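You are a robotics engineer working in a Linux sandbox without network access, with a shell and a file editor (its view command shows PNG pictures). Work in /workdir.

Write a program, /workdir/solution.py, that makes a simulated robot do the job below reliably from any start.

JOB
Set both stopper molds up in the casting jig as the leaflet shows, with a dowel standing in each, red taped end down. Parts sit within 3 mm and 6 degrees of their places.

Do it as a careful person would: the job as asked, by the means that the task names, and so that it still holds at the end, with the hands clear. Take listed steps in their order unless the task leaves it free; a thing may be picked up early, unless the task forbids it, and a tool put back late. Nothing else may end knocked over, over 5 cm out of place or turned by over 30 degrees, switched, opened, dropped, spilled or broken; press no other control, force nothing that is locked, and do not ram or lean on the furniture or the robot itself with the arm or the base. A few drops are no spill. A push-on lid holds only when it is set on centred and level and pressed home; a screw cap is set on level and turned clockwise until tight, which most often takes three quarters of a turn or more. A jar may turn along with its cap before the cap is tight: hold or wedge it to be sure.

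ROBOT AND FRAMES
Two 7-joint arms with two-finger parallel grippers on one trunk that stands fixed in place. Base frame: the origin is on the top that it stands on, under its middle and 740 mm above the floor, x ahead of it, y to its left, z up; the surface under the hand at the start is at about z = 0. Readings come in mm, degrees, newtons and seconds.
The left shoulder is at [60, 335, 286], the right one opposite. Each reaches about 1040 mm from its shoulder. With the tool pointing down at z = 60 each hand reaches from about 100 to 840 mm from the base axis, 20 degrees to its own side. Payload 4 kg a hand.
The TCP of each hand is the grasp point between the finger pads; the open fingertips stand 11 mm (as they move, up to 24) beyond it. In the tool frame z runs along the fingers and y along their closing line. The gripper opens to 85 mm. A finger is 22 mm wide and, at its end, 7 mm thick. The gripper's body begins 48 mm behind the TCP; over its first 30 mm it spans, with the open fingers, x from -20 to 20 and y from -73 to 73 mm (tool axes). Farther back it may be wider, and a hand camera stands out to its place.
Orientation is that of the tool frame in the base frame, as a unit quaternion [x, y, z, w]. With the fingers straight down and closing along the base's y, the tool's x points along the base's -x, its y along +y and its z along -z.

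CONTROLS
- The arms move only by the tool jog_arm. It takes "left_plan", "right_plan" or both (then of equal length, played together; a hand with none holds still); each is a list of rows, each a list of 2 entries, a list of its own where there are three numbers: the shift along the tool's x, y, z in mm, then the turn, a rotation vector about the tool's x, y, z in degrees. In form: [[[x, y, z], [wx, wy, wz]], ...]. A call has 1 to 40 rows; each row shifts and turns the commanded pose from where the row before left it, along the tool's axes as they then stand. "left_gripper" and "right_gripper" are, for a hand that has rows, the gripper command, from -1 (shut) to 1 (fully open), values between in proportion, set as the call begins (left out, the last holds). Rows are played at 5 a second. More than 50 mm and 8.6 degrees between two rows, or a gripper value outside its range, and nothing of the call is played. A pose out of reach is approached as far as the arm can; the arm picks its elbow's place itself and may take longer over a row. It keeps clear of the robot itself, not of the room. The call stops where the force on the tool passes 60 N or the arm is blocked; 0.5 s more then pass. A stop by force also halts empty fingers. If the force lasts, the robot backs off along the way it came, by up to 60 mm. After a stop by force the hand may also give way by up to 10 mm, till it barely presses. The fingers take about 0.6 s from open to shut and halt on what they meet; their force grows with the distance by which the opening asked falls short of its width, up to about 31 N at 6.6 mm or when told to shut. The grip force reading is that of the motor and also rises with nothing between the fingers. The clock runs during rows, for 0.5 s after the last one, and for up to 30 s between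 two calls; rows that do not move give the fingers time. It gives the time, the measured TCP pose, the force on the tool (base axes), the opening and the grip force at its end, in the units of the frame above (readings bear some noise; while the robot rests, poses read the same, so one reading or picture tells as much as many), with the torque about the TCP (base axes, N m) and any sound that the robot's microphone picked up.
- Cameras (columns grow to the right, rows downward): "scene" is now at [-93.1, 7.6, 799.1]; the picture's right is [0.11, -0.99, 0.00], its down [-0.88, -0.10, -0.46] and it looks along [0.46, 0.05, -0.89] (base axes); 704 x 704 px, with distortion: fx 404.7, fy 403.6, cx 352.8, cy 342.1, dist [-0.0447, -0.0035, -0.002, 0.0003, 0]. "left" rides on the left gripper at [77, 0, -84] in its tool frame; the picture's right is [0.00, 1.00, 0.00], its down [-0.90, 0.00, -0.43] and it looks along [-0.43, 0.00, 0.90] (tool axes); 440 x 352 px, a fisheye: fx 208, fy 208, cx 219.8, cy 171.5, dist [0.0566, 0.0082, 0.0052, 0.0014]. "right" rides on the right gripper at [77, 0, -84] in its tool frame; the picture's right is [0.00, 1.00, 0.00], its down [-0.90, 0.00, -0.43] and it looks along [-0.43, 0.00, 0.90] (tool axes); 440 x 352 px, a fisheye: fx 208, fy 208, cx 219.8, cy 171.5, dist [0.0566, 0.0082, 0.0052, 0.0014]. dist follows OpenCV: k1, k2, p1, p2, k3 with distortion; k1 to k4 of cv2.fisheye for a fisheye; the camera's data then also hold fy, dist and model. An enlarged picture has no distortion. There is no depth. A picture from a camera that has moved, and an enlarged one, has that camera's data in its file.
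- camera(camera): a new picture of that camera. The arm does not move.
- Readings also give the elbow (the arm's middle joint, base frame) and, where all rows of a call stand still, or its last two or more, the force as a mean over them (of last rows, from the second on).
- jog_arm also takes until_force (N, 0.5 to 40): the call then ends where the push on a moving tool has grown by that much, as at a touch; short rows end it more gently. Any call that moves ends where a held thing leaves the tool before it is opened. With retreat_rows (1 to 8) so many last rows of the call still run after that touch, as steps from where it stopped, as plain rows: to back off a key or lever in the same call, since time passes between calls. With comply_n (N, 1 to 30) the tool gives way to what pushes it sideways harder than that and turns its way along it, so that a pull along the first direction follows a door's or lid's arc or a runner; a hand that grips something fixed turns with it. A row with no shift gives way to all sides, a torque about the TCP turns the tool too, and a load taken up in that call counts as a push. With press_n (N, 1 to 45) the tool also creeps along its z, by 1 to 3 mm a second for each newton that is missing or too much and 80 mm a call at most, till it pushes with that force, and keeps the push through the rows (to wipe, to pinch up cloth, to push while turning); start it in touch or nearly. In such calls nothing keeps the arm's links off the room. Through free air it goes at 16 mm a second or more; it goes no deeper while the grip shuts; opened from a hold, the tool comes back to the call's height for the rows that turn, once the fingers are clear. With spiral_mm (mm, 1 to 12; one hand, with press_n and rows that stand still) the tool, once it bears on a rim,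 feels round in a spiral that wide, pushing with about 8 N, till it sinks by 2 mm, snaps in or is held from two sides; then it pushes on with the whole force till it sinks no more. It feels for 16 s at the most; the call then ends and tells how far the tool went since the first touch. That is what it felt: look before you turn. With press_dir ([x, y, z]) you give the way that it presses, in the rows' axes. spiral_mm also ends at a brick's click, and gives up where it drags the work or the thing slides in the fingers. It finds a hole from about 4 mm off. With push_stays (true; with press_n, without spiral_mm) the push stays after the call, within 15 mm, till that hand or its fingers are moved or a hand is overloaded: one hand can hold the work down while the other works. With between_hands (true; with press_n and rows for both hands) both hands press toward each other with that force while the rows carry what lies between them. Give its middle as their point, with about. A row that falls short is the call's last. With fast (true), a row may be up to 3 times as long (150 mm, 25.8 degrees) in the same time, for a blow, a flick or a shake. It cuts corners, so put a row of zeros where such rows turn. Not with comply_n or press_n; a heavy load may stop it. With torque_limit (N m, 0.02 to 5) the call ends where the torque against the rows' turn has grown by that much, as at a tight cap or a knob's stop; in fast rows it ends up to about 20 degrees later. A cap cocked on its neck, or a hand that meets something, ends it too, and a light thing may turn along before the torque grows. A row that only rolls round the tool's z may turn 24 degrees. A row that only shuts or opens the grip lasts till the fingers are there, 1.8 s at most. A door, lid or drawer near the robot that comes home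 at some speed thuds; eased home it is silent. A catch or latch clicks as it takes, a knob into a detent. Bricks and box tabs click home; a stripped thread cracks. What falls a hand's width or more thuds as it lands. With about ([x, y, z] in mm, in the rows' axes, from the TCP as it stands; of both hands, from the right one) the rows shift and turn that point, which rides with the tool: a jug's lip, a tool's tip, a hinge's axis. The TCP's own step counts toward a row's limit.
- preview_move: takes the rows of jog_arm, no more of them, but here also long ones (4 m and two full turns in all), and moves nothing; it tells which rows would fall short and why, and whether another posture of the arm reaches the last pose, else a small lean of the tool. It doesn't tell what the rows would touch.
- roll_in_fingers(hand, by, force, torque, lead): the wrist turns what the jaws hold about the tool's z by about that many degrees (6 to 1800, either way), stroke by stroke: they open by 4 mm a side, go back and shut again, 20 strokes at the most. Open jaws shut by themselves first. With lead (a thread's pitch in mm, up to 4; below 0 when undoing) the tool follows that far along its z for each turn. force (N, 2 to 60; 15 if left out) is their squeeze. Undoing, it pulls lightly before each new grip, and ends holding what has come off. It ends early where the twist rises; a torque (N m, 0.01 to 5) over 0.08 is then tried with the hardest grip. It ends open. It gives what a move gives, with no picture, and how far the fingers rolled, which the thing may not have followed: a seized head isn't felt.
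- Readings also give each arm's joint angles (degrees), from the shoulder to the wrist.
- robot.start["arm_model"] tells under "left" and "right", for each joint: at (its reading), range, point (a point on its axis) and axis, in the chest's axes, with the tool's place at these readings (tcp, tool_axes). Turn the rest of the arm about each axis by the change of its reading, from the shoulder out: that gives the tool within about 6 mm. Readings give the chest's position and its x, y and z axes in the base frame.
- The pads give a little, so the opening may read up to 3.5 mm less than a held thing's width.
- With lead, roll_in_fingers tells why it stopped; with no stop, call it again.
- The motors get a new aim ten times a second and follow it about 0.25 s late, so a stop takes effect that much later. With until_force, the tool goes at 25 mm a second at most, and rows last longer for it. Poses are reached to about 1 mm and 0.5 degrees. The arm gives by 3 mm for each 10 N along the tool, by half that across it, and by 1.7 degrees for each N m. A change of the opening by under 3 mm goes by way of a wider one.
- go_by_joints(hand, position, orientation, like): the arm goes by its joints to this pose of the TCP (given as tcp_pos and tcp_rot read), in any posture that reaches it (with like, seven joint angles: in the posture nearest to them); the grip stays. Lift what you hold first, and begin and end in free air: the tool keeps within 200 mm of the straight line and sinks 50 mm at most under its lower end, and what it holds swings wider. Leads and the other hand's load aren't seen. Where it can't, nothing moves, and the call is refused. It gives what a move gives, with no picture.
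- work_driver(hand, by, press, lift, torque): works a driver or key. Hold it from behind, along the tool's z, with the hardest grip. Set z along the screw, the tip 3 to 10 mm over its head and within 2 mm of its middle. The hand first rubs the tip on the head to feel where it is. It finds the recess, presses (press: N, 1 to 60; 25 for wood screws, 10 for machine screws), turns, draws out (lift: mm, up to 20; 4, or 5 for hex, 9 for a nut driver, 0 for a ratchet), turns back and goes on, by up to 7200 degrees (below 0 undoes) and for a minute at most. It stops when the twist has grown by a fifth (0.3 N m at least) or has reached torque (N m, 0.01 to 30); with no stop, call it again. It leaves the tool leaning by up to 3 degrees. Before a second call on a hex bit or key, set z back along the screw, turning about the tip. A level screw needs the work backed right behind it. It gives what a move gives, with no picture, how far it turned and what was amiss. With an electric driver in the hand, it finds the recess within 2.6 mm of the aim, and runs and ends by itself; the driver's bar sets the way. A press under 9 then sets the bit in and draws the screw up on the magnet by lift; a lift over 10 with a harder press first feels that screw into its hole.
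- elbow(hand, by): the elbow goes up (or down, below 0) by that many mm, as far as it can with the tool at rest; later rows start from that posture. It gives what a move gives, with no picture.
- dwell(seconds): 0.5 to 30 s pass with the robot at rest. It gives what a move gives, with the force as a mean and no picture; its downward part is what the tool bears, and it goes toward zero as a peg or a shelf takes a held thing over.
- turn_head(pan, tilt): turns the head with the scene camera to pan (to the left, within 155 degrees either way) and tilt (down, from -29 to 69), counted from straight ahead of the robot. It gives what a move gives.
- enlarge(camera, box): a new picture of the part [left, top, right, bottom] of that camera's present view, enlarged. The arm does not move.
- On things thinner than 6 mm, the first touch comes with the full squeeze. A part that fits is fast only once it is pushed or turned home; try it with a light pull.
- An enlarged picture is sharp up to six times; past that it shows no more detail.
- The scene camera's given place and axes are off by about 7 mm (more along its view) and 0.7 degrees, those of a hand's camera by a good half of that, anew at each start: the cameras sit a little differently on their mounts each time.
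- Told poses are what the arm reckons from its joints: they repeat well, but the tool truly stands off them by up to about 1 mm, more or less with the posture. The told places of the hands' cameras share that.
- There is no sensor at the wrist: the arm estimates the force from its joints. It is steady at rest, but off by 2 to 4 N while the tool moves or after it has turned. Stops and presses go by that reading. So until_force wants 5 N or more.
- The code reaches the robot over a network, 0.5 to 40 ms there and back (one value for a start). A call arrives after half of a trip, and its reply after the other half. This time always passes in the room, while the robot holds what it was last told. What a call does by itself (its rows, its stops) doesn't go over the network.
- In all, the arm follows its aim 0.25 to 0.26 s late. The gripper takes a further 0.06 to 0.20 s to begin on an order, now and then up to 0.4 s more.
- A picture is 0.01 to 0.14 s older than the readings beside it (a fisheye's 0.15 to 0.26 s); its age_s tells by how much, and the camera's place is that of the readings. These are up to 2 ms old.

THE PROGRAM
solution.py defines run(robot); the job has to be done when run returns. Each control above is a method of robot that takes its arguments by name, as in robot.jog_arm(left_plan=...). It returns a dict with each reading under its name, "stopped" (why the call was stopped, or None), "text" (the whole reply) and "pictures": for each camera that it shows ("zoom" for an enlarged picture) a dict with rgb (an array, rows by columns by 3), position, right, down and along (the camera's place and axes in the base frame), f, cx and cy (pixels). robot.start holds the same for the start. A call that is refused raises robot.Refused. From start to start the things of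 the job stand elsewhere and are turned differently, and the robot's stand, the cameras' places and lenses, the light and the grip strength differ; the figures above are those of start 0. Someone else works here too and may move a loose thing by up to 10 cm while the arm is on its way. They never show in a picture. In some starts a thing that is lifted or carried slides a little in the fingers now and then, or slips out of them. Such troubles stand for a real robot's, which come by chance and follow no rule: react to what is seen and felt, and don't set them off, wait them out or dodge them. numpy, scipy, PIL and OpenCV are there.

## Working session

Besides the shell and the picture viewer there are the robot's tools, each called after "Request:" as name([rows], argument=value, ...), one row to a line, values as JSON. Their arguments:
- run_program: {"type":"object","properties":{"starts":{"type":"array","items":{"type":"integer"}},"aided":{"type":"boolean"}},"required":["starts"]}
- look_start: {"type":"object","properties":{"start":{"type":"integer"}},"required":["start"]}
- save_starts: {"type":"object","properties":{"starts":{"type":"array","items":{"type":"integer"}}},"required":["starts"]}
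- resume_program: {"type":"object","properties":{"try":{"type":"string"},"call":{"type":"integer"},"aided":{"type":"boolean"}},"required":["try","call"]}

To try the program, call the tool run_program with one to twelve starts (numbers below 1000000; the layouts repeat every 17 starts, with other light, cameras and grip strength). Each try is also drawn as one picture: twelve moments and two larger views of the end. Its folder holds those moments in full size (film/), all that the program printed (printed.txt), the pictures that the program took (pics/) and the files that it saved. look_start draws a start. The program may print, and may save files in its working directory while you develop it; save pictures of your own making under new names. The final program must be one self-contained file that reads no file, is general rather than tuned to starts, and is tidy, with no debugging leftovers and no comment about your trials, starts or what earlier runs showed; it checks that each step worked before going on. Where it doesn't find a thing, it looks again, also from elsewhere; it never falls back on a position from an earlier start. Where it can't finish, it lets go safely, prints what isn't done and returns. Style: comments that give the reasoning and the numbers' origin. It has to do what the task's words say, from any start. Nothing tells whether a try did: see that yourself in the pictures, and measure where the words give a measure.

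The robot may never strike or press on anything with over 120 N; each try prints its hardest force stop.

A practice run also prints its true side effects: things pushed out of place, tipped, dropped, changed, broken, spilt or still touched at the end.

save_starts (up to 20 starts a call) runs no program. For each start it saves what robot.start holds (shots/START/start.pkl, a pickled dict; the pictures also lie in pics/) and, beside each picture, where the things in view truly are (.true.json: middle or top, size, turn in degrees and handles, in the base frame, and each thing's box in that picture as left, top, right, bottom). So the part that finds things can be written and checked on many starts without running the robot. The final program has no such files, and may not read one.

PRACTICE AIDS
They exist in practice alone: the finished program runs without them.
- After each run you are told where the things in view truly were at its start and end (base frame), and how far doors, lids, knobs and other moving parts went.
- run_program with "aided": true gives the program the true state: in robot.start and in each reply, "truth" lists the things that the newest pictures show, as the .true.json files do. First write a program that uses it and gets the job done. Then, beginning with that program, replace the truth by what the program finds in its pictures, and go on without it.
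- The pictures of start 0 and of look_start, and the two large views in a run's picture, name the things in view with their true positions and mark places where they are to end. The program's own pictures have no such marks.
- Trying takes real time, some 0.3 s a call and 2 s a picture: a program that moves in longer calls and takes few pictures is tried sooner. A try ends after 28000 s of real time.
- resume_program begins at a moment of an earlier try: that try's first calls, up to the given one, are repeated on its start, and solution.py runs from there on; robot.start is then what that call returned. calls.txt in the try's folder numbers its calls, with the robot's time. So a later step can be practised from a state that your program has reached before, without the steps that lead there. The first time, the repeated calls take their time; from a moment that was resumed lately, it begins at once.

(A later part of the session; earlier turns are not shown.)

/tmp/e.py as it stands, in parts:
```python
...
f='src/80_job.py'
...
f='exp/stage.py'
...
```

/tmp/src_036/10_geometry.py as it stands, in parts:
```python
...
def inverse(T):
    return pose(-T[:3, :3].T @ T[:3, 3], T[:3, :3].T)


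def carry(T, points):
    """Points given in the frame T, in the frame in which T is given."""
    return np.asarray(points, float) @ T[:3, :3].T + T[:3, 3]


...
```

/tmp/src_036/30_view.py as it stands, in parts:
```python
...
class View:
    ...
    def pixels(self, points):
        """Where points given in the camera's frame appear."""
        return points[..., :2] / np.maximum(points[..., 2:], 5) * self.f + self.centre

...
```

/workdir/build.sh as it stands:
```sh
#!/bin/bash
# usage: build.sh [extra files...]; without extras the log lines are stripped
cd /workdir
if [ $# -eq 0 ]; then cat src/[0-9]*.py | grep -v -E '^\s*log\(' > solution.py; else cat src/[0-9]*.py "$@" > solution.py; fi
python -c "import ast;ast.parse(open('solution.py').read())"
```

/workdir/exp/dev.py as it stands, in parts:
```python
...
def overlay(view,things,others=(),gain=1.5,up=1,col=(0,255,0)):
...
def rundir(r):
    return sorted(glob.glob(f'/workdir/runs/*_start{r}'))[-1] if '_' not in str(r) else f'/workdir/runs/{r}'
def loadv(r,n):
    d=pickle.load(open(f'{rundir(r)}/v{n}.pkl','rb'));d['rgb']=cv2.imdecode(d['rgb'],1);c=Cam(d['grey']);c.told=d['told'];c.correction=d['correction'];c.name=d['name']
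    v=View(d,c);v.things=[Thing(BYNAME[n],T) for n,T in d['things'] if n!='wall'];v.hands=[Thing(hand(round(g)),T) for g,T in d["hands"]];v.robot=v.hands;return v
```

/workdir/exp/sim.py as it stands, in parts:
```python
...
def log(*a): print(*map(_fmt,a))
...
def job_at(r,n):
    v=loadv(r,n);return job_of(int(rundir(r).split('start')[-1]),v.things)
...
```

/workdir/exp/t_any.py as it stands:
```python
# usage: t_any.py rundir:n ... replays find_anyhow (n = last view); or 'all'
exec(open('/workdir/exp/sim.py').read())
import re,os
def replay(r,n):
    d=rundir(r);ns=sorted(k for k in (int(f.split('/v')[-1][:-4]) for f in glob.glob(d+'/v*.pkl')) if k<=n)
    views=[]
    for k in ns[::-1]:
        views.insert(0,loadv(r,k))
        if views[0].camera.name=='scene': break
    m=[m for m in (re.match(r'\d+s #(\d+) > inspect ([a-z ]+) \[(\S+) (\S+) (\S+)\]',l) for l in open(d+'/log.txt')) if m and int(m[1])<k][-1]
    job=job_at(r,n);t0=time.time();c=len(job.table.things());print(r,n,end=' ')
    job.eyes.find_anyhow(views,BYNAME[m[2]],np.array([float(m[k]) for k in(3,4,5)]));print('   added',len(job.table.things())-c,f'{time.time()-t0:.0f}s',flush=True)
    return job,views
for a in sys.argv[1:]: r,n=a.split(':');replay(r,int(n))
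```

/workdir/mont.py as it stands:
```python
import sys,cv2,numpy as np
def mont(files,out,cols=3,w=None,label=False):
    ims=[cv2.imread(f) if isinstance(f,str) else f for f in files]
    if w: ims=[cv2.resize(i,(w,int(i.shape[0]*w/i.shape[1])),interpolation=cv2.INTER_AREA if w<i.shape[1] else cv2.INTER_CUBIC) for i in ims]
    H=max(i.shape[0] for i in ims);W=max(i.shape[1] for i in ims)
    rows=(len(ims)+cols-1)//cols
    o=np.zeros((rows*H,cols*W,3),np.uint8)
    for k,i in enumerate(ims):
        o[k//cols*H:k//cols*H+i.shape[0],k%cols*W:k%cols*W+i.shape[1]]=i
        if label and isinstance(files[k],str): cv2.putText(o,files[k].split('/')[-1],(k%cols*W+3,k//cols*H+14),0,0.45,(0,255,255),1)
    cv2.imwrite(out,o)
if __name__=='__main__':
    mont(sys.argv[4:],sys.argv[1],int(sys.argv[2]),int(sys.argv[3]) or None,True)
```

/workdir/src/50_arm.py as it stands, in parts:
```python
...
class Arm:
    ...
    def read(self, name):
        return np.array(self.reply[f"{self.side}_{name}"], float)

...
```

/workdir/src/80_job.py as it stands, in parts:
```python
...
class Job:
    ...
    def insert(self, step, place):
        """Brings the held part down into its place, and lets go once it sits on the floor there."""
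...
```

```bash
cd /workdir && cat src/80_job.py
```

```text
# ---------------------------------------------------------------------------
# The job.
# ---------------------------------------------------------------------------

TOUCH = 6.0     # N: the least push that the arm's estimate tells from its own noise
KNOCK = 15.0    # N: more than that estimate ever errs by, even in a fast move
SEATED = 2.5    # mm over its place: the rim of a pocket would hold a part 14 mm over it
TRIES = 20      # for one step: a fallen part may take a drag, two new holds and a search for each


class Job:
    """Does the steps with one arm at a time; the other waits out at its side."""

    def __init__(self, robot):
        self.robot, self.arms = robot, []
        self.arms += [Arm(robot, side, self.arms) for side in ("left", "right")]
        self.table = Table(self.arms)
        self.eyes = Eyes(robot, self.table)
        self.planner = Planner(self.table)
        self.arm = None             # the one arm that is out over the table
        self.load = None            # what it holds, in its tool frame
        self.width = 0.0            # and how wide that is between the pads
        self.guard = {}             # options for moves through free air
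        self.first_views = None     # the head's pictures from before anything was touched
        self.inspected = []         # (shape, spot) where a hand has looked since the last survey

    # ----- Moving about -----

    def held(self):
        return Thing(self.load.shape, self.arm.tcp @ self.load.pose)

    def hold(self):
        return Grasp(inverse(self.load.pose), self.width, 0)

    def check_load(self):
        # The opening may read up to 3.5 mm less than the width of what is held: 4.5 for a dowel.
        if self.load and self.arm.gap < 3.5:
            self.let_go(fall=self.held().points[:, 2].min())
            raise Trouble("the part left the fingers")

    def let_go(self, fall=0.0):
        """Opens the fingers.  The part, so much lower, counts as lost until it is seen again."""
        self.table.lose(self.held().moved([0, 0, -fall, 0, 0, 0]))
        self.load = None
        self.arm.grip(self.width + RELEASE)

    def move(self, poses, speed):
        """A move that is meant to meet nothing."""
        stopped = self.arm.jog(poses, speed, **self.guard)
        self.check_load()
        if stopped:
            if "force" in stopped or norm(self.arm.read("contact_force")) > KNOCK:
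                # Something stands about that the cameras missed: from now on all moves end at a light push.
                self.guard = {"until_force": KNOCK}
            raise Trouble(f"the arm was stopped ({stopped})")
        if "leant on" in self.arm.reply["text"]:
            raise Trouble("a link of the arm has touched something")

    def feel(self, goal, speed=25.0):
        """A move that ends at a touch.  Gives whether it did."""
        stopped = self.arm.jog([goal], speed, until_force=TOUCH)
        self.check_load()
        return bool(stopped)

    def travel(self, goal):
        """Brings the hand to the goal through free air: at the rows' full speed, or two thirds with a load."""
        arm, speed = self.arm, 160.0 if self.load else 240.0
        arm.raise_elbow()
        routes = self.planner.routes(arm, goal, self.load)
        best = next(routes, None)
        if not best:
            raise Trouble("there is no clear way for the arm")
        route = next(filter(arm.can_follow, itertools.chain([best], itertools.islice(routes, 3))), None)
        # With the hand nearly upright, the wrist's own joints do the turning and the elbow stays high.
        if route and lean(np.array([arm.aim] + route)).max() < 20:
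            return self.move(route, speed)
        # Otherwise the arm spares its wrist and swings its elbow: down to the table, or until a joint
        # is at its end.  So it goes piece by piece, and the elbow is brought back up after each.
        for waypoint in route or best:
            if not arm.can_follow([waypoint]):
                raise Trouble("the arm cannot follow its way")
            self.move([waypoint], speed)
            arm.raise_elbow()

    def park(self, arm):
        """Up above all that stands on the table, in from the wall, and to the rest in a known posture."""
        height = max(arm.rest[2, 3], arm.aim[2, 3])
        arm.jog([shift(z=height - arm.aim[2, 3]) @ arm.aim], 150)
        out = (arm.aim[:3, 3] - arm.linkage.shoulder)[:2]
        arm.jog([shift(*unit(out) * EASY_REACH - out, height - arm.aim[2, 3]) @ arm.aim], 150)
        if not arm.by_joints(arm.rest) and arm.jog(arm.swing(arm.aim, arm.rest)):
            raise Trouble(f"the {arm.side} arm does not get to its rest")

    def use(self, arm):
        """Takes the other arm out of the way."""
        if self.arm not in (None, arm):
            with contextlib.suppress(Trouble):
                self.travel(self.arm.rest)
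            if not self.arm.at_rest():
                self.park(self.arm)
        self.arm = arm

    def look_from(self, arm, vantage):
        """Brings an open hand there, ready for a picture.  Gives whether it could."""
        self.use(arm)
        arm.opening = OPEN
        try:
            self.travel(vantage)
        except Trouble:
            return False
        arm.settle()
        return True

    # ----- Getting to know the table -----

    def prepare(self):
        """Finds the jig, calibrates all three cameras on it, and finds everything else."""
        table, eyes = self.table, self.eyes
        for arm in self.arms:
            self.park(arm)
        # At this tilt the head sees the table from the trunk's foot to the wall.
        for pan in (0, 20, -20):
            self.robot.turn_head(pan=pan, tilt=62)
            self.arms[0].settle()
            view = eyes.head.wide()
            eyes.find_leaflets(view)
            table.jig = next(iter(eyes.find_fixtures(view, JIG, 1)), None)
            if table.jig:
                break
        else:
            raise Impasse("the casting jig is not to be seen")
        # The jig is the same both ways round; its y is taken to point away from the robot.
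        away = table.jig.pose[:3, 1] * np.sign(table.jig.pose[:3, 1] @ table.jig.middle)
        table.jig.pose = shift(*table.jig.middle[:2]) @ turn(z=heading(away) - 90)
        table.off_limits = [Thing(shape, table.jig.pose) for shape in SURROUNDINGS]
        # The first hand corrects where the head saw the jig; the second only has to agree.
        for arm, doubt in zip(self.arms, (15, 1)):
            self.calibrate(arm, doubt)
        self.use(None)
        eyes.head.calibrate(list(filter(None, [eyes.see_jig(eyes.head)])), table.jig, doubt=0)
        # Only now does the head's camera tell true places.
        eyes.find_leaflets(view)
        table.rack = next(iter(eyes.find_fixtures(eyes.head.enlarge(eyes.kit_box), RACK, 1)), None)
        self.survey()
        self.search(PARTS)

    def calibrate(self, arm, doubt):
        """Views of the jig with the hand turned three ways tell its camera's error from the head's."""
        jig, sightings = self.table.jig, []
        for along, yaw in ((-50, 170), (0, 90), (50, 10), (0, 50), (0, 130)):
            # At this height the fingers pass over everything but the leaflets.
            over_jig = carry(jig.pose, [along * arm.outward, -15, 215])
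            if self.look_from(arm, pointing_down(*over_jig, yaw * arm.outward)):
                sightings += filter(None, [self.eyes.see_jig(arm.camera)])
            for three in itertools.combinations(sightings, 3):
                found, misfit = arm.camera.calibrate(three, jig, doubt)
                # The arm itself is true to about 1 mm.
                if misfit < 1.2:
                    jig.pose = found
                    return
                arm.camera.correction = np.eye(4)
        raise Impasse(f"the {arm.side} hand's views of the jig do not agree")

    def survey(self):
        """Checks on all parts: first on those that lie about, since they may hide some in the jig."""
        table, eyes = self.table, self.eyes
        self.take_stock()
        self.use(None)
        doubtful = []
        for part in table.placed.values():
            view = eyes.head.frame(part.points, 15)
            if shows_most(view, part, table.things(part), 0.3) and eyes.seems_gone([view], part):
                doubtful.append(part)
        for part in [t for t in doubtful if eyes.seems_gone(self.views_round(t.shape, t.middle), t)]:
            table.lose(part)
        if table.lost:
            self.take_stock()

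    def take_stock(self):
        """Goes over the loose parts with the head's camera; a hand looks closer where that leaves one missing."""
        table, eyes = self.table, self.eyes
        self.use(None)
        views = [eyes.head.enlarge(eyes.kit_box), eyes.head.wide()]
        eyes.review(views[0], table.loose)
        eyes.recover(views[0])
        for view in views:
            eyes.find_parts(view)
        table.clutter = Clutter(views[1], table.things())
        pairs = list(zip(views, self.first_views or [None, None]))
        self.first_views, self.inspected = self.first_views or views, []
        for shape in (shape for shape in PARTS if table.missing(shape) > 0):
            last_seen = [t.middle * [1, 1, 0] for t in table.lost if t.shape is shape]
            spots = [spot for view, earlier in pairs for spot in eyes.traces(view, shape, earlier)]
            spots.sort(key=lambda spot: norm(np.array(last_seen or [table.jig.middle]) - spot, axis=1).min())
            for spot in spots[:5] + last_seen:
                self.inspect(shape, spot)
        table.lost.clear()

    def search(self, shapes):
        """Goes over the table with the hands' cameras, first where the trunk hides it from the head."""
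        # Each picture takes in 220 mm round its spot, so these twelve overlap.
        for spot in corners((90, 480, 290), (140, -140, -430, 430), [0]):
            missing = [shape for shape in shapes if self.table.missing(shape) > 0]
            if missing and any(self.look_from(*vantage) for vantage in itertools.islice(self.vantages(spot), 3)):
                view = self.arm.camera.wide(arc(220, 0, *spot[:2]))
                self.eyes.find_parts(view)
                for shape in missing:
                    for trace in self.eyes.traces(view, shape)[:2]:
                        self.inspect(shape, trace)

    def vantages(self, spot):
        """(arm, pose) from which a hand's camera looks at the spot, those with the freest sight first."""
        table, around = self.table, arc(35, 15, *spot[:2])

        def quarters_hidden(vantage):
            return round(4 * hidden((vantage[1] @ HAND_CAMERA)[:3, 3], around, table.fixed, 0).mean())

        # From above, from beside, and at a slant; the fingertips stay higher than a standing dowel.
        stances = shift(10, 0, -235), shift(90, 0, -235), turn(y=-30) @ shift(z=-240)
        arms = sorted(self.arms, key=lambda arm: stretch(arm, spot) + 200 * (arm is not self.arm))
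        found = [(arm, pointing_down(*spot[:2], 0, yaw * arm.outward) @ stance)
                 for arm in arms for stance in stances for yaw in (135, 45, 180, 90, 0, -135, -90, -45)]
        for arm, T in sorted(found, key=quarters_hidden):
            if table.reaches(arm, T) and table.room(hand(OPEN).cloud, [T]) > WELL_CLEAR:
                yield arm, T

    def views_round(self, shape, spot):
        """Pictures of as much as the shape may cover round the spot: the head's, and two of a hand."""
        self.use(None)
        region = np.r_[arc(60 + shape.size.max() / 2, 0, *spot[:2]), arc(60, 130, *spot[:2])]
        views = [self.eyes.head.frame(region)]
        for arm, T in self.vantages(spot * [1, 1, 0]):
            # From 300 mm up, 110 mm between two views make 20 degrees: enough to tell heights.
            new_side = all(norm((T @ HAND_CAMERA - view.pose)[:3, 3]) > 110 for view in views)
            if len(views) < 3 and new_side and self.look_from(arm, T):
                views.append(arm.camera.frame(region))
        return views

    def inspect(self, shape, spot):
        """Looks for a missing part round the spot, unless that has just been done."""
        if self.table.missing(shape) > 0 and not any(s is shape and norm(p - spot) < 50 for s, p in self.inspected):
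            self.inspected.append((shape, spot))
            views = self.views_round(shape, spot)
            if len(views) > 1:
                self.eyes.find_anyhow(views, shape, spot)

    def reconsider(self, part):
        """Looks at a part anew from several sides: in one picture, what leans may pass for lying flat."""
        self.table.lose(part)
        self.inspected = []
        self.inspect(part.shape, part.middle)

    # ----- Handling one part -----

    def still_there(self, part, mm, degrees):
        """Whether the hand sees the part about where it is thought to be; its pose is brought up to date."""
        self.arm.settle()
        seen = self.eyes.look_at(self.arm, part)
        there = seen.good and near(seen.thing, part, mm, degrees)
        if there or seen.sure:
            part.pose = aligned(seen.thing, part)
        else:
            self.table.lose(part)
        return there

    def drag(self, plan):
        """Draws a part along under shut fingers, which grip it better than the table does."""
        arm, part, before = plan.arm, plan.part, plan.part.middle
        # It counts as a failure at once, so that one which moves nothing is not made over and over.
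        self.planner.failures.append((arm, plan.touch))
        self.use(arm)
        arm.opening = 0
        self.travel(plan.touch @ shift(z=-Planner.LOOK))
        there = self.still_there(part, *UNMOVED)
        self.table.lose(part)
        touch = shift(*part.middle - before) @ plan.touch
        # The fingers have to meet something, and about where the part's top should be.
        if there and (self.feel(touch) or self.feel(shift(z=-6) @ touch, 10)) and apart(touch, arm.tcp)[0] < 4:
            arm.jog([shift(*plan.way) @ arm.aim], 25, press_n=TOUCH, press_dir=(-arm.aim[2, :3]).tolist())
            arm.aim, part.pose = arm.tcp, shift(*plan.way) @ part.pose
        self.move([arm.aim @ shift(z=-Planner.LOOK * there)], 50)

    def pick(self, plan):
        """Takes the part up.  Someone may move things meanwhile, so it looks three times on the way."""
        arm, part, table = plan.arm, plan.part, self.table

        def grasp_pose(back=0.0):
            return part.pose @ plan.grasp.tool @ shift(z=-back)

        def as_expected(felt):
            if not felt:
                table.lose(part)
            return felt

        def reach_in():
            # Round a dowel that lies, the fingertips may brush the table at the very end.
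            self.feel(grasp_pose())
            return as_expected(apart(grasp_pose(), arm.tcp)[0] < 4)

        def close_on_it():
            if apart(grasp_pose(), arm.tcp)[0] > 1.5:
                self.feel(grasp_pose(), 10)
            arm.grip(0)
            # The pads give by up to 3.5 mm.
            return as_expected(plan.grasp.width - 4.5 < arm.gap < plan.grasp.width + 2)

        self.use(arm)
        arm.opening = plan.opening
        looks = [grasp_pose(back) for back in (Planner.HIGH, 105) if table.reaches(arm, grasp_pose(back))]
        before = grasp_pose(Planner.LOOK)
        self.travel(next((T for T in looks if table.room(hand(plan.opening).cloud, [T], part) > 5), before))
        arm.settle()
        view = arm.camera.wide(arc(200, 0, *part.middle[:2]))
        self.eyes.review(view, [t for t in table.loose if norm(t.middle - part.middle) < 220])
        self.eyes.find_parts(view)
        way = part in table.loose and self.planner.pick_up(arm, part, plan.grasp)
        if not way:
            raise Trouble("things are not where they were")
        _, arm.opening, lift = way
        self.move([before], 100)
        # Between the fingers the part has to be where the same camera saw it a moment ago.
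        if not (self.still_there(part, *UNMOVED) and reach_in() and self.still_there(part, 4, 5) and close_on_it()):
            arm.grip(way[1])
            self.move([before], 60)
            if part in table.lost:
                self.reconsider(part)
            raise Trouble("the part is not where the hand expected it")
        table.loose.remove(part)
        self.load, self.width = Thing(part.shape, inverse(arm.tcp) @ part.pose), plan.grasp.width
        self.move([shift(*lift) @ arm.aim], 40)

    def release(self):
        """Opens the fingers a little, and draws them back along their length."""
        self.let_go()
        self.move([self.arm.aim @ shift(z=-Planner.LOOK)], 50)

    def tool_for(self, place, height):
        """The tool's pose for the held part to be so high over the place."""
        return shift(z=height) @ place.pose @ inverse(self.load.pose)

    def height_over(self, place):
        return self.held().middle[2] - place.middle[2]

    def measure_load(self, place):
        """Looks how the part lies in the hand.  Gives by how much that differs from what was thought,
        or None if it is not to be made out."""
        self.arm.settle()
        self.check_load()
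        before = self.held()
        seen = self.eyes.in_hand(self.arm, before, place)
        if not seen.likely:
            return None
        self.load.pose = inverse(self.arm.tcp) @ seen.thing.pose
        log('hold changed', difference(self.load.pose @ inverse(before.pose) @ self.arm.tcp, np.eye(4)))
        return norm(seen.thing.points - before.points, axis=1).max()

    def steer(self, place):
        """Brings the held part over its place.  The arm sticks and slips by about half a millimetre,
        but its readings tell where it really is."""
        for _ in range(6):
            error = difference(place.pose, self.held().pose)
            # The tightest fit, an upright in its slot, has 0.5 mm on each side.
            if np.abs(error[:2]).max() < 0.3:
                break
            self.feel(shift(*0.7 * error[:2]) @ self.arm.aim, 10)
        log('steered', _, error)

    def lower(self, place, height, speed):
        """Lowers the held part to that height over its place.  Gives whether it touched on the way."""
        return self.feel(shift(z=height - self.height_over(place)) @ self.arm.aim, speed)

    def work_in(self, place):
        """Feels round for the opening with a part that has caught on an edge, as far as a measurement errs."""
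        arm = self.arm
        arm.jog([arm.aim], press_n=10, spiral_mm=2.5, press_dir=(-arm.aim[2, :3]).tolist())
        arm.aim = arm.tcp
        self.check_load()
        log('spiral', difference(place.pose, self.held().pose))
        self.lower(place, -4, 10)

    def insert(self, step, place):
        """Brings the held part down into its place, and lets go once it sits on the floor there."""
        arm, table = self.arm, self.table
        # High enough for a part that has slid down by 20 mm, or tipped by 8 degrees, on the way.
        hover = step.clear + 25 + 0.07 * step.shape.size[0]
        # Later tries begin a little aside, where the part shows against another background.
        for aside in (0, 0, -20, 20, 0):
            self.travel(shift(*aside * table.jig.pose[:2, 1]) @ self.tool_for(place, hover))
            slid = self.measure_load(place)
            if table.room(hand(round(self.width)).cloud, [self.tool_for(place, 0)]) < -0.5:
                raise Trouble("the part has slid so that the fingers would be in the way")
            # After a large slide the part is first set straight, and then measured again.
            if slid is None or slid > 8 or self.feel(self.tool_for(place, step.clear + 5)):
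                continue
            if (self.measure_load(place) or 0) > 3:
                continue
            self.steer(place)
            if step.clear > step.entry and not self.lower(place, step.entry + 3, 15):
                self.steer(place)
            # The arm gives by 2 mm before it feels the floor, so the aim lies twice that below it.
            self.lower(place, -4, 10 if step.entry < 50 else 20)
            if self.height_over(place) > SEATED:
                self.measure_load(place)
                error = difference(place.pose, self.held().pose)
                if self.height_over(place) > SEATED and norm(error[:2]) < 3.5 and norm(error[3:5]) < 8:
                    self.work_in(place)
            if self.height_over(place) < SEATED:
                if step.snug:
                    self.feel(shift(*step.snug * table.jig.pose[:2, 1], 0.5) @ arm.aim, 5)
                self.release()
                arm.settle()
                return self.eyes.in_place(arm, place)
            self.move([shift(z=step.clear + 10 - self.height_over(place)) @ arm.aim], 40)
        raise Trouble("the part does not go in")

    def set_down(self, goal):
        """Puts the held part on the table; by touch alone, if it cannot be made out."""
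        place = Thing(self.load.shape, goal)
        self.travel(self.tool_for(place, 40))
        self.measure_load(place)
        self.feel(self.tool_for(place, 10))
        self.lower(place, -15, 10)
        self.release()

    def put_aside(self):
        """Empties the hand: on bare table if it can, else on whatever lies below it."""
        part, planner = self.held(), self.planner
        rests = [rest @ s for rest in part.shape.rests for s in part.shape.symmetries]
        handiest = min(rests, key=lambda rest: lean(rest @ self.hold().tool))
        as_held = shift(*-part.middle[:2], -part.points[:, 2].min()) @ part.pose
        spots = planner.open_spots(part)
        goals = [goal for rest in (handiest, as_held) for goal in planner.free_places(part, spots, [rest])
                 if planner.put_down(self.arm, part, self.hold(), goal, WELL_CLEAR) is not None]
        for goal in goals[::3][:4]:
            with contextlib.suppress(Trouble):
                if self.load:
                    self.set_down(goal)
        if self.load:
            self.feel(shift(z=-self.held().points[:, 2].min() - 5) @ self.arm.aim)
            self.release()

    # ----- The steps -----

    def in_question(self, step):
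        """The loose parts for that step; but what has fallen on its place has to be the first to go."""
        loose, place = self.table.loose, self.table.place(step).pose
        way_in = np.vstack([carry(shift(z=z) @ place, step.shape.cloud) for z in np.linspace(0, step.clear, 3)])
        return [t for t in loose if clearance(way_in, [t]) < 0] or [t for t in loose if t.shape is step.shape]

    def choose(self, step):
        """A plan that brings a part straight to its place, or else one that leaves it handier; or None."""
        planner, shape, parts = self.planner, step.shape, self.in_question(step)
        goals = [self.table.place(step).pose @ s for s in shape.symmetries]
        plans = list(filter(None, (planner.plan(t, goals, step.clear, self.arm) for t in parts if t.shape is shape)))
        if plans:
            # Beside a rear half the fingers have less room, so the awkward halves go in first.
            fair = [plan for plan in plans if plan.cost < 12 and step.snug]
            return max(fair, key=lambda p: p.cost) if fair else min(plans, key=lambda p: p.cost)
        for part in parts:
            spots = planner.open_spots(part)
            for rests in ways_to_right(part):
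                plan = planner.plan(part, planner.free_places(part, spots, rests), WELL_CLEAR, self.arm)
                if plan:
                    return plan
        return next(filter(None, map(planner.drag, parts)), None)

    def attempt(self, step):
        """Moves one part toward that step; if there is no way to, only after a thorough new look."""
        plan = self.choose(step)
        if not plan:
            self.survey()
            for part in self.in_question(step):
                self.reconsider(part)
            self.search([step.shape])
            if step is not next(iter(self.table.to_do()), None):
                return
            self.planner.failures.clear()
            plan = self.choose(step)
        if not plan:
            seen = any(t.shape is step.shape for t in self.table.loose)
            raise Impasse(f"no {step.shape.name} {'can be taken hold of' if seen else 'is to be seen'}")
        if isinstance(plan, Drag):
            return self.drag(plan)
        goal = Thing(plan.part.shape, plan.goal)
        try:
            self.pick(plan)
            if near(goal, self.table.place(step), 1, 1):
                self.insert(step, goal)
            else:
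                self.set_down(plan.goal)
        except Trouble:
            self.planner.failures += [(plan.arm, end) for end in plan.ends]
            raise

    def work(self):
        """Goes through the leaflet's steps, always at the first one whose part is not seen at its place."""
        table, tries = self.table, collections.Counter()
        while table.to_do():
            step = table.to_do()[0]
            tries[step] += 1
            if tries[step] > TRIES:
                raise Impasse(f"the {step.name} could not be set")
            try:
                if self.load:
                    self.put_aside()
                elif not table.lost:
                    self.attempt(step)
                if table.lost or not table.to_do():
                    self.survey()
            except (Trouble, self.robot.Refused) as trouble:
                print(f"{step.name}: {trouble}")

    def clear_hands(self):
        """Sets down whatever is still held, and takes the arm away from the table."""
        with contextlib.suppress(Trouble, self.robot.Refused):
            if self.load:
                self.put_aside()
        with contextlib.suppress(Trouble, self.robot.Refused):
            self.use(None)


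def run(robot):
    job = Job(robot)
    try:
        job.prepare()
        job.work()
    except Exception as reason:
        # Whatever has stopped the job, the hands still have to be emptied and cleared.
        print(f"Stopping: {reason}.")
        log(_tb.format_exc())
    job.clear_hands()
    left = [step.name for step in job.table.to_do()]
    print(f"Not done: {', '.join(left)}." if left else "All ten parts are seen at their places.")
```

```bash
cd /workdir && cat exp/dev.py | head -60; ./build.sh exp/log.py && (python exp/t_any.py 56:89 56:100 56:138 56:282 56:324 56:425 56:490 026_start2:482 029_start63:161 029_start63:172 > /tmp/o1.txt 2>&1 & python exp/t_any.py 61:126 61:352 61:495 61:652 61:783 61:950 026_start2:536 026_start3:195 028_start6:126 028_start7:92 040_start112:127 040_start66:90 > /tmp/o2.txt 2>&1; wait); cat /tmp/o1.txt /tmp/o2.txt | cut -c1-200
```

```text
import glob,pickle,time,sys,json
for _f in sorted(glob.glob('/workdir/src/[0-9]*.py')): exec(compile(open(_f).read(),_f,'exec'))
sys.path.insert(0,'/workdir')
from mont import mont
np.set_printoptions(precision=2,suppress=True,linewidth=170)
class Cam:
    def __init__(s,grey=(100,100,100)): s.correction=np.eye(4);s.arms=[];s.grey=np.array(grey,float)
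def overlay(view,things,others=(),gain=1.5,up=1,col=(0,255,0)):
    im=np.ascontiguousarray(np.clip(view.rgb[...,::-1]*gain,0,255).astype(np.uint8))
    if up>1: im=cv2.resize(im,None,fx=up,fy=up,interpolation=cv2.INTER_CUBIC)
    for t in things:
        if not len(t.shape.edges):
            m=cv2.resize(view.mask([t]),im.shape[1::-1],interpolation=cv2.INTER_NEAREST);cv2.drawContours(im,cv2.findContours(m,cv2.RETR_LIST,cv2.CHAIN_APPROX_NONE)[0],-1,(0,200,255),1);continue
        P,_=visible_samples(view,t,[o for o in others if o is not t],5)
        for u in view.pixels(carry(inverse(view.pose)@t.pose,P)): cv2.circle(im,tuple((((u+.5)*up-.5)*16).round().astype(int)),10,col,-1,cv2.LINE_AA,4)
    return im
def loadpic(f):
    f=f[:-4] if f.endswith('.png') else f
    d=json.load(open(f+'.json'));d['rgb']=cv2.imread(f+'.png')[...,::-1];return d
SH={'mold half':HALF,'mold collar':COLLAR,'upright':UPRIGHT,'bridge bar':BAR,'taped dowel':DOWEL}
def truth(st):
    th=json.load(open(f'/workdir/shots/{st%17}/pics/000_scene.true.json'))['things'];out=[]
    for t in th:
        if t['name'] in SH: out.append(Thing(SH[t['name']],shift(*t['centre'][:2],t['foot_top_z'][0])@turn(z=t['yaw'])))
    d=np.mean([t.pose[:3,3] for t in out if t.shape is DOWEL],0)
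    return out+[Thing(JIG,shift(d[0]-15,d[1]+255)@turn(z=-90)),Thing(RACK,shift(d[0]+25,d[1])@turn(z=-90))]
def desc(t): return f"{t.shape.name} {t.middle.round(1)} yaw {heading(t.pose[:3,0]):.1f} up {t.pose[2,:3].round(2)}"
BYNAME={s.name:s for s in (HALF,COLLAR,UPRIGHT,BAR,DOWEL,JIG,RACK,LEAFLET,STAND,TRUNK,ARM_BASE)}
def rundir(r):
    return sorted(glob.glob(f'/workdir/runs/*_start{r}'))[-1] if '_' not in str(r) else f'/workdir/runs/{r}'
def loadv(r,n):
    d=pickle.load(open(f'{rundir(r)}/v{n}.pkl','rb'));d['rgb']=cv2.imdecode(d['rgb'],1);c=Cam(d['grey']);c.told=d['told'];c.correction=d['correction'];c.name=d['name']
    v=View(d,c);v.things=[Thing(BYNAME[n],T) for n,T in d['things'] if n!='wall'];v.hands=[Thing(hand(round(g)),T) for g,T in d["hands"]];v.robot=v.hands;return v
56 89   anyhow <mold half [269.0 215.7 27.8] yaw -96.5 up [-0.28 0.7 0.66]> q0.60 f0.98 e87
   added 0 10s
56 100   anyhow <mold half [266.7 218.4 32.5] yaw -103.0 up [0.86 0.08 0.5]> q0.60 f0.99 e40
   added 0 10s
56 138   anyhow <mold half [269.0 215.1 27.2] yaw -96.5 up [-0.28 0.7 0.65]> q0.58 f0.98 e71
   added 0 10s
56 282   anyhow <mold half [268.2 212.8 40.9] yaw -102.9 up [0.55 0.82 -0.13]> q0.55 f0.97 e79
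   added 0 10s
56 324   anyhow <mold half [271.5 211.9 31.1] yaw 101.6 up [0.52 -0.47 -0.72]> q0.60 f0.97 e68
   added 0 9s
56 425   anyhow <mold half [271.3 211.5 31.9] yaw 101.4 up [0.53 -0.46 -0.71]> q0.56 f0.97 e65
   added 0 9s
56 490   anyhow <mold half [273.6 211.8 28.2] yaw -94.1 up [-0.07 0.53 -0.85]> q0.72 f0.98 e116
   added 0 10s
026_start2 482   anyhow <mold half [347.1 27.8 33.0] yaw 89.8 up [0 -0.03 1]> q0.44 f0.89 e67
   added 0 10s
029_start63 161   anyhow <mold half [431.2 30.9 19.69] yaw -177.6 up [0.08 0.94 -0.33]> q0.96 f0.99 e281
   added 1 10s
029_start63 172   anyhow <mold half [421.6 34.3 32.0] yaw 2.3 up [-0.98 0 -0.21]> q0.44 f0.98 e27
   added 0 10s
61 126   anyhow <mold half [323.2 33.7 39.2] yaw -76.4 up [0.03 -0.86 -0.51]> q0.72 f0.96 e91
   added 0 11s
61 352   anyhow <mold half [310.2 50.4 30.9] yaw -99.0 up [-0.13 0.66 0.74]> q0.64 f0.99 e55
   added 0 9s
61 495   anyhow <mold half [308.5 63.3 38.0] yaw -100.5 up [-0.14 -0.79 -0.6]> q0.70 f0.95 e107
   added 1 11s
61 652   anyhow <mold half [310.2 80.8 37.5] yaw 81.0 up [0.14 -0.66 -0.74]> q0.67 f0.98 e84
   added 0 11s
61 783   anyhow <mold half [306.8 83.3 38.3] yaw 82.2 up [0.01 -0.82 -0.58]> q0.71 f0.97 e76
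   added 0 10s
61 950   anyhow <mold half [306.4 89.7 37.1] yaw 86.2 up [0 -1 0.01]> q0.89 f0.99 e265
   added 1 11s
026_start2 536   anyhow <mold half [335.2 29.6 40.3] yaw 90.2 up [0 -1 0.08]> q0.95 f1.00 e234
   added 1 10s
026_start3 195   anyhow <mold half [306.8 85.6 48.9] yaw -170.1 up [1 0.01 -0]> q0.86 f0.94 e169
   added 1 10s
028_start6 126   anyhow <mold half [314.3 36.3 49.2] yaw -178.9 up [-1 0.03 0.07]> q0.86 f0.94 e223
   added 1 11s
028_start7 92   anyhow <mold half [405.6 82.4 23.1] yaw 87.0 up [-0 0.76 -0.65]> q0.90 f0.99 e282
   added 1 9s
040_start112 127   anyhow <mold half [338.1 -192.2 39.9] yaw -14.5 up [-0.39 0.92 0.07]> q0.70 f0.98 e139
   added 0 10s
040_start66 90   anyhow <mold half [265.6 -93.0 24.6] yaw 84.3 up [0 -0.73 -0.69]> q0.92 f0.99 e260
   added 1 11s
```

```bash
cd /workdir && cat > /tmp/showcase.py <<'EOF'
exec(open('/workdir/exp/t_any.py').read().split('for a in sys.argv')[0])
def case(a):
    r,n=a.split(':');n=int(n)
    d=rundir(r);ns=sorted(k for k in (int(f.split('/v')[-1][:-4]) for f in glob.glob(d+'/v*.pkl')) if k<=n)
    views=[]
    for k in ns[::-1]:
        views.insert(0,loadv(r,k))
        if views[0].camera.name=='scene': break
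    m=[m for m in (re.match(r'\d+s #(\d+) > inspect ([a-z ]+) \[(\S+) (\S+) (\S+)\]',l) for l in open(d+'/log.txt')) if m and int(m[1])<k][-1]
    return job_at(r,n),views,BYNAME[m[2]],np.array([float(m[k]) for k in(3,4,5)])
def crop(v,im,p,mm=55,size=300):
    u=v.pixels(carry(inverse(v.pose),p));r=mm*v.f/norm(p-v.eye)
    M=np.array([[size/2/r,0,size/2-u[0]*size/2/r],[0,size/2/r,size/2-u[1]*size/2/r]])
    return cv2.warpAffine(im,M,(size,size),flags=cv2.INTER_CUBIC)
EOF
cp /tmp/showcase.py exp/case.py
cat > /tmp/t1.py <<'EOF'
exec(open('/workdir/exp/case.py').read())
rows=[]
for a,p in (('56:89',(270,211,35)),('61:495',(308,63,38)),('040_start112:127',(338,-192,40)),('029_start63:172',(425,32,25))):
    job,views,sh,spot=case(a)
    rows.append(np.hstack([crop(v,overlay(v,[]),np.array(p,float)) for v in views]+[np.zeros((300,300,3),np.uint8)]*(3-len(views))))
    print(a,[(v.camera.name,v.size,round(v.f/norm(v.eye-p),2)) for v in views])
cv2.imwrite('/tmp/a.png',np.vstack(rows))
EOF
python /tmp/t1.py; grep -n "#127 " runs/040_start112/log.txt | head; 
```

```text
56:89 [('scene', array([704, 704]), np.float64(2.81)), ('left', array([440, 440]), np.float64(1.94)), ('left', array([440, 440]), np.float64(1.95))]
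61:495 [('scene', array([704, 704]), np.float64(2.94)), ('left', array([440, 440]), np.float64(1.98)), ('left', array([440, 440]), np.float64(1.96))]
040_start112:127 [('scene', array([704, 704]), np.float64(2.36)), ('right', array([440, 440]), np.float64(1.94)), ('right', array([440, 440]), np.float64(1.97))]
029_start63:172 [('scene', array([704, 704]), np.float64(2.69)), ('left', array([440, 440]), np.float64(1.94)), ('left', array([440, 440]), np.float64(1.71))]
106:204s #127   anyhow <mold half [337.4 -192.3 36.6] yaw -12.6 up [0.02 1 0.05]> q0.88 f0.98 e293
107:204s #127 > inspect mold half [346.5 -195.2 20.0]
108:204s #127 > inspect mold half [351.9 26.3 0]
109:204s #127 > travel T([150.0 -790.0 380.0] cam 30 lean 0)
```

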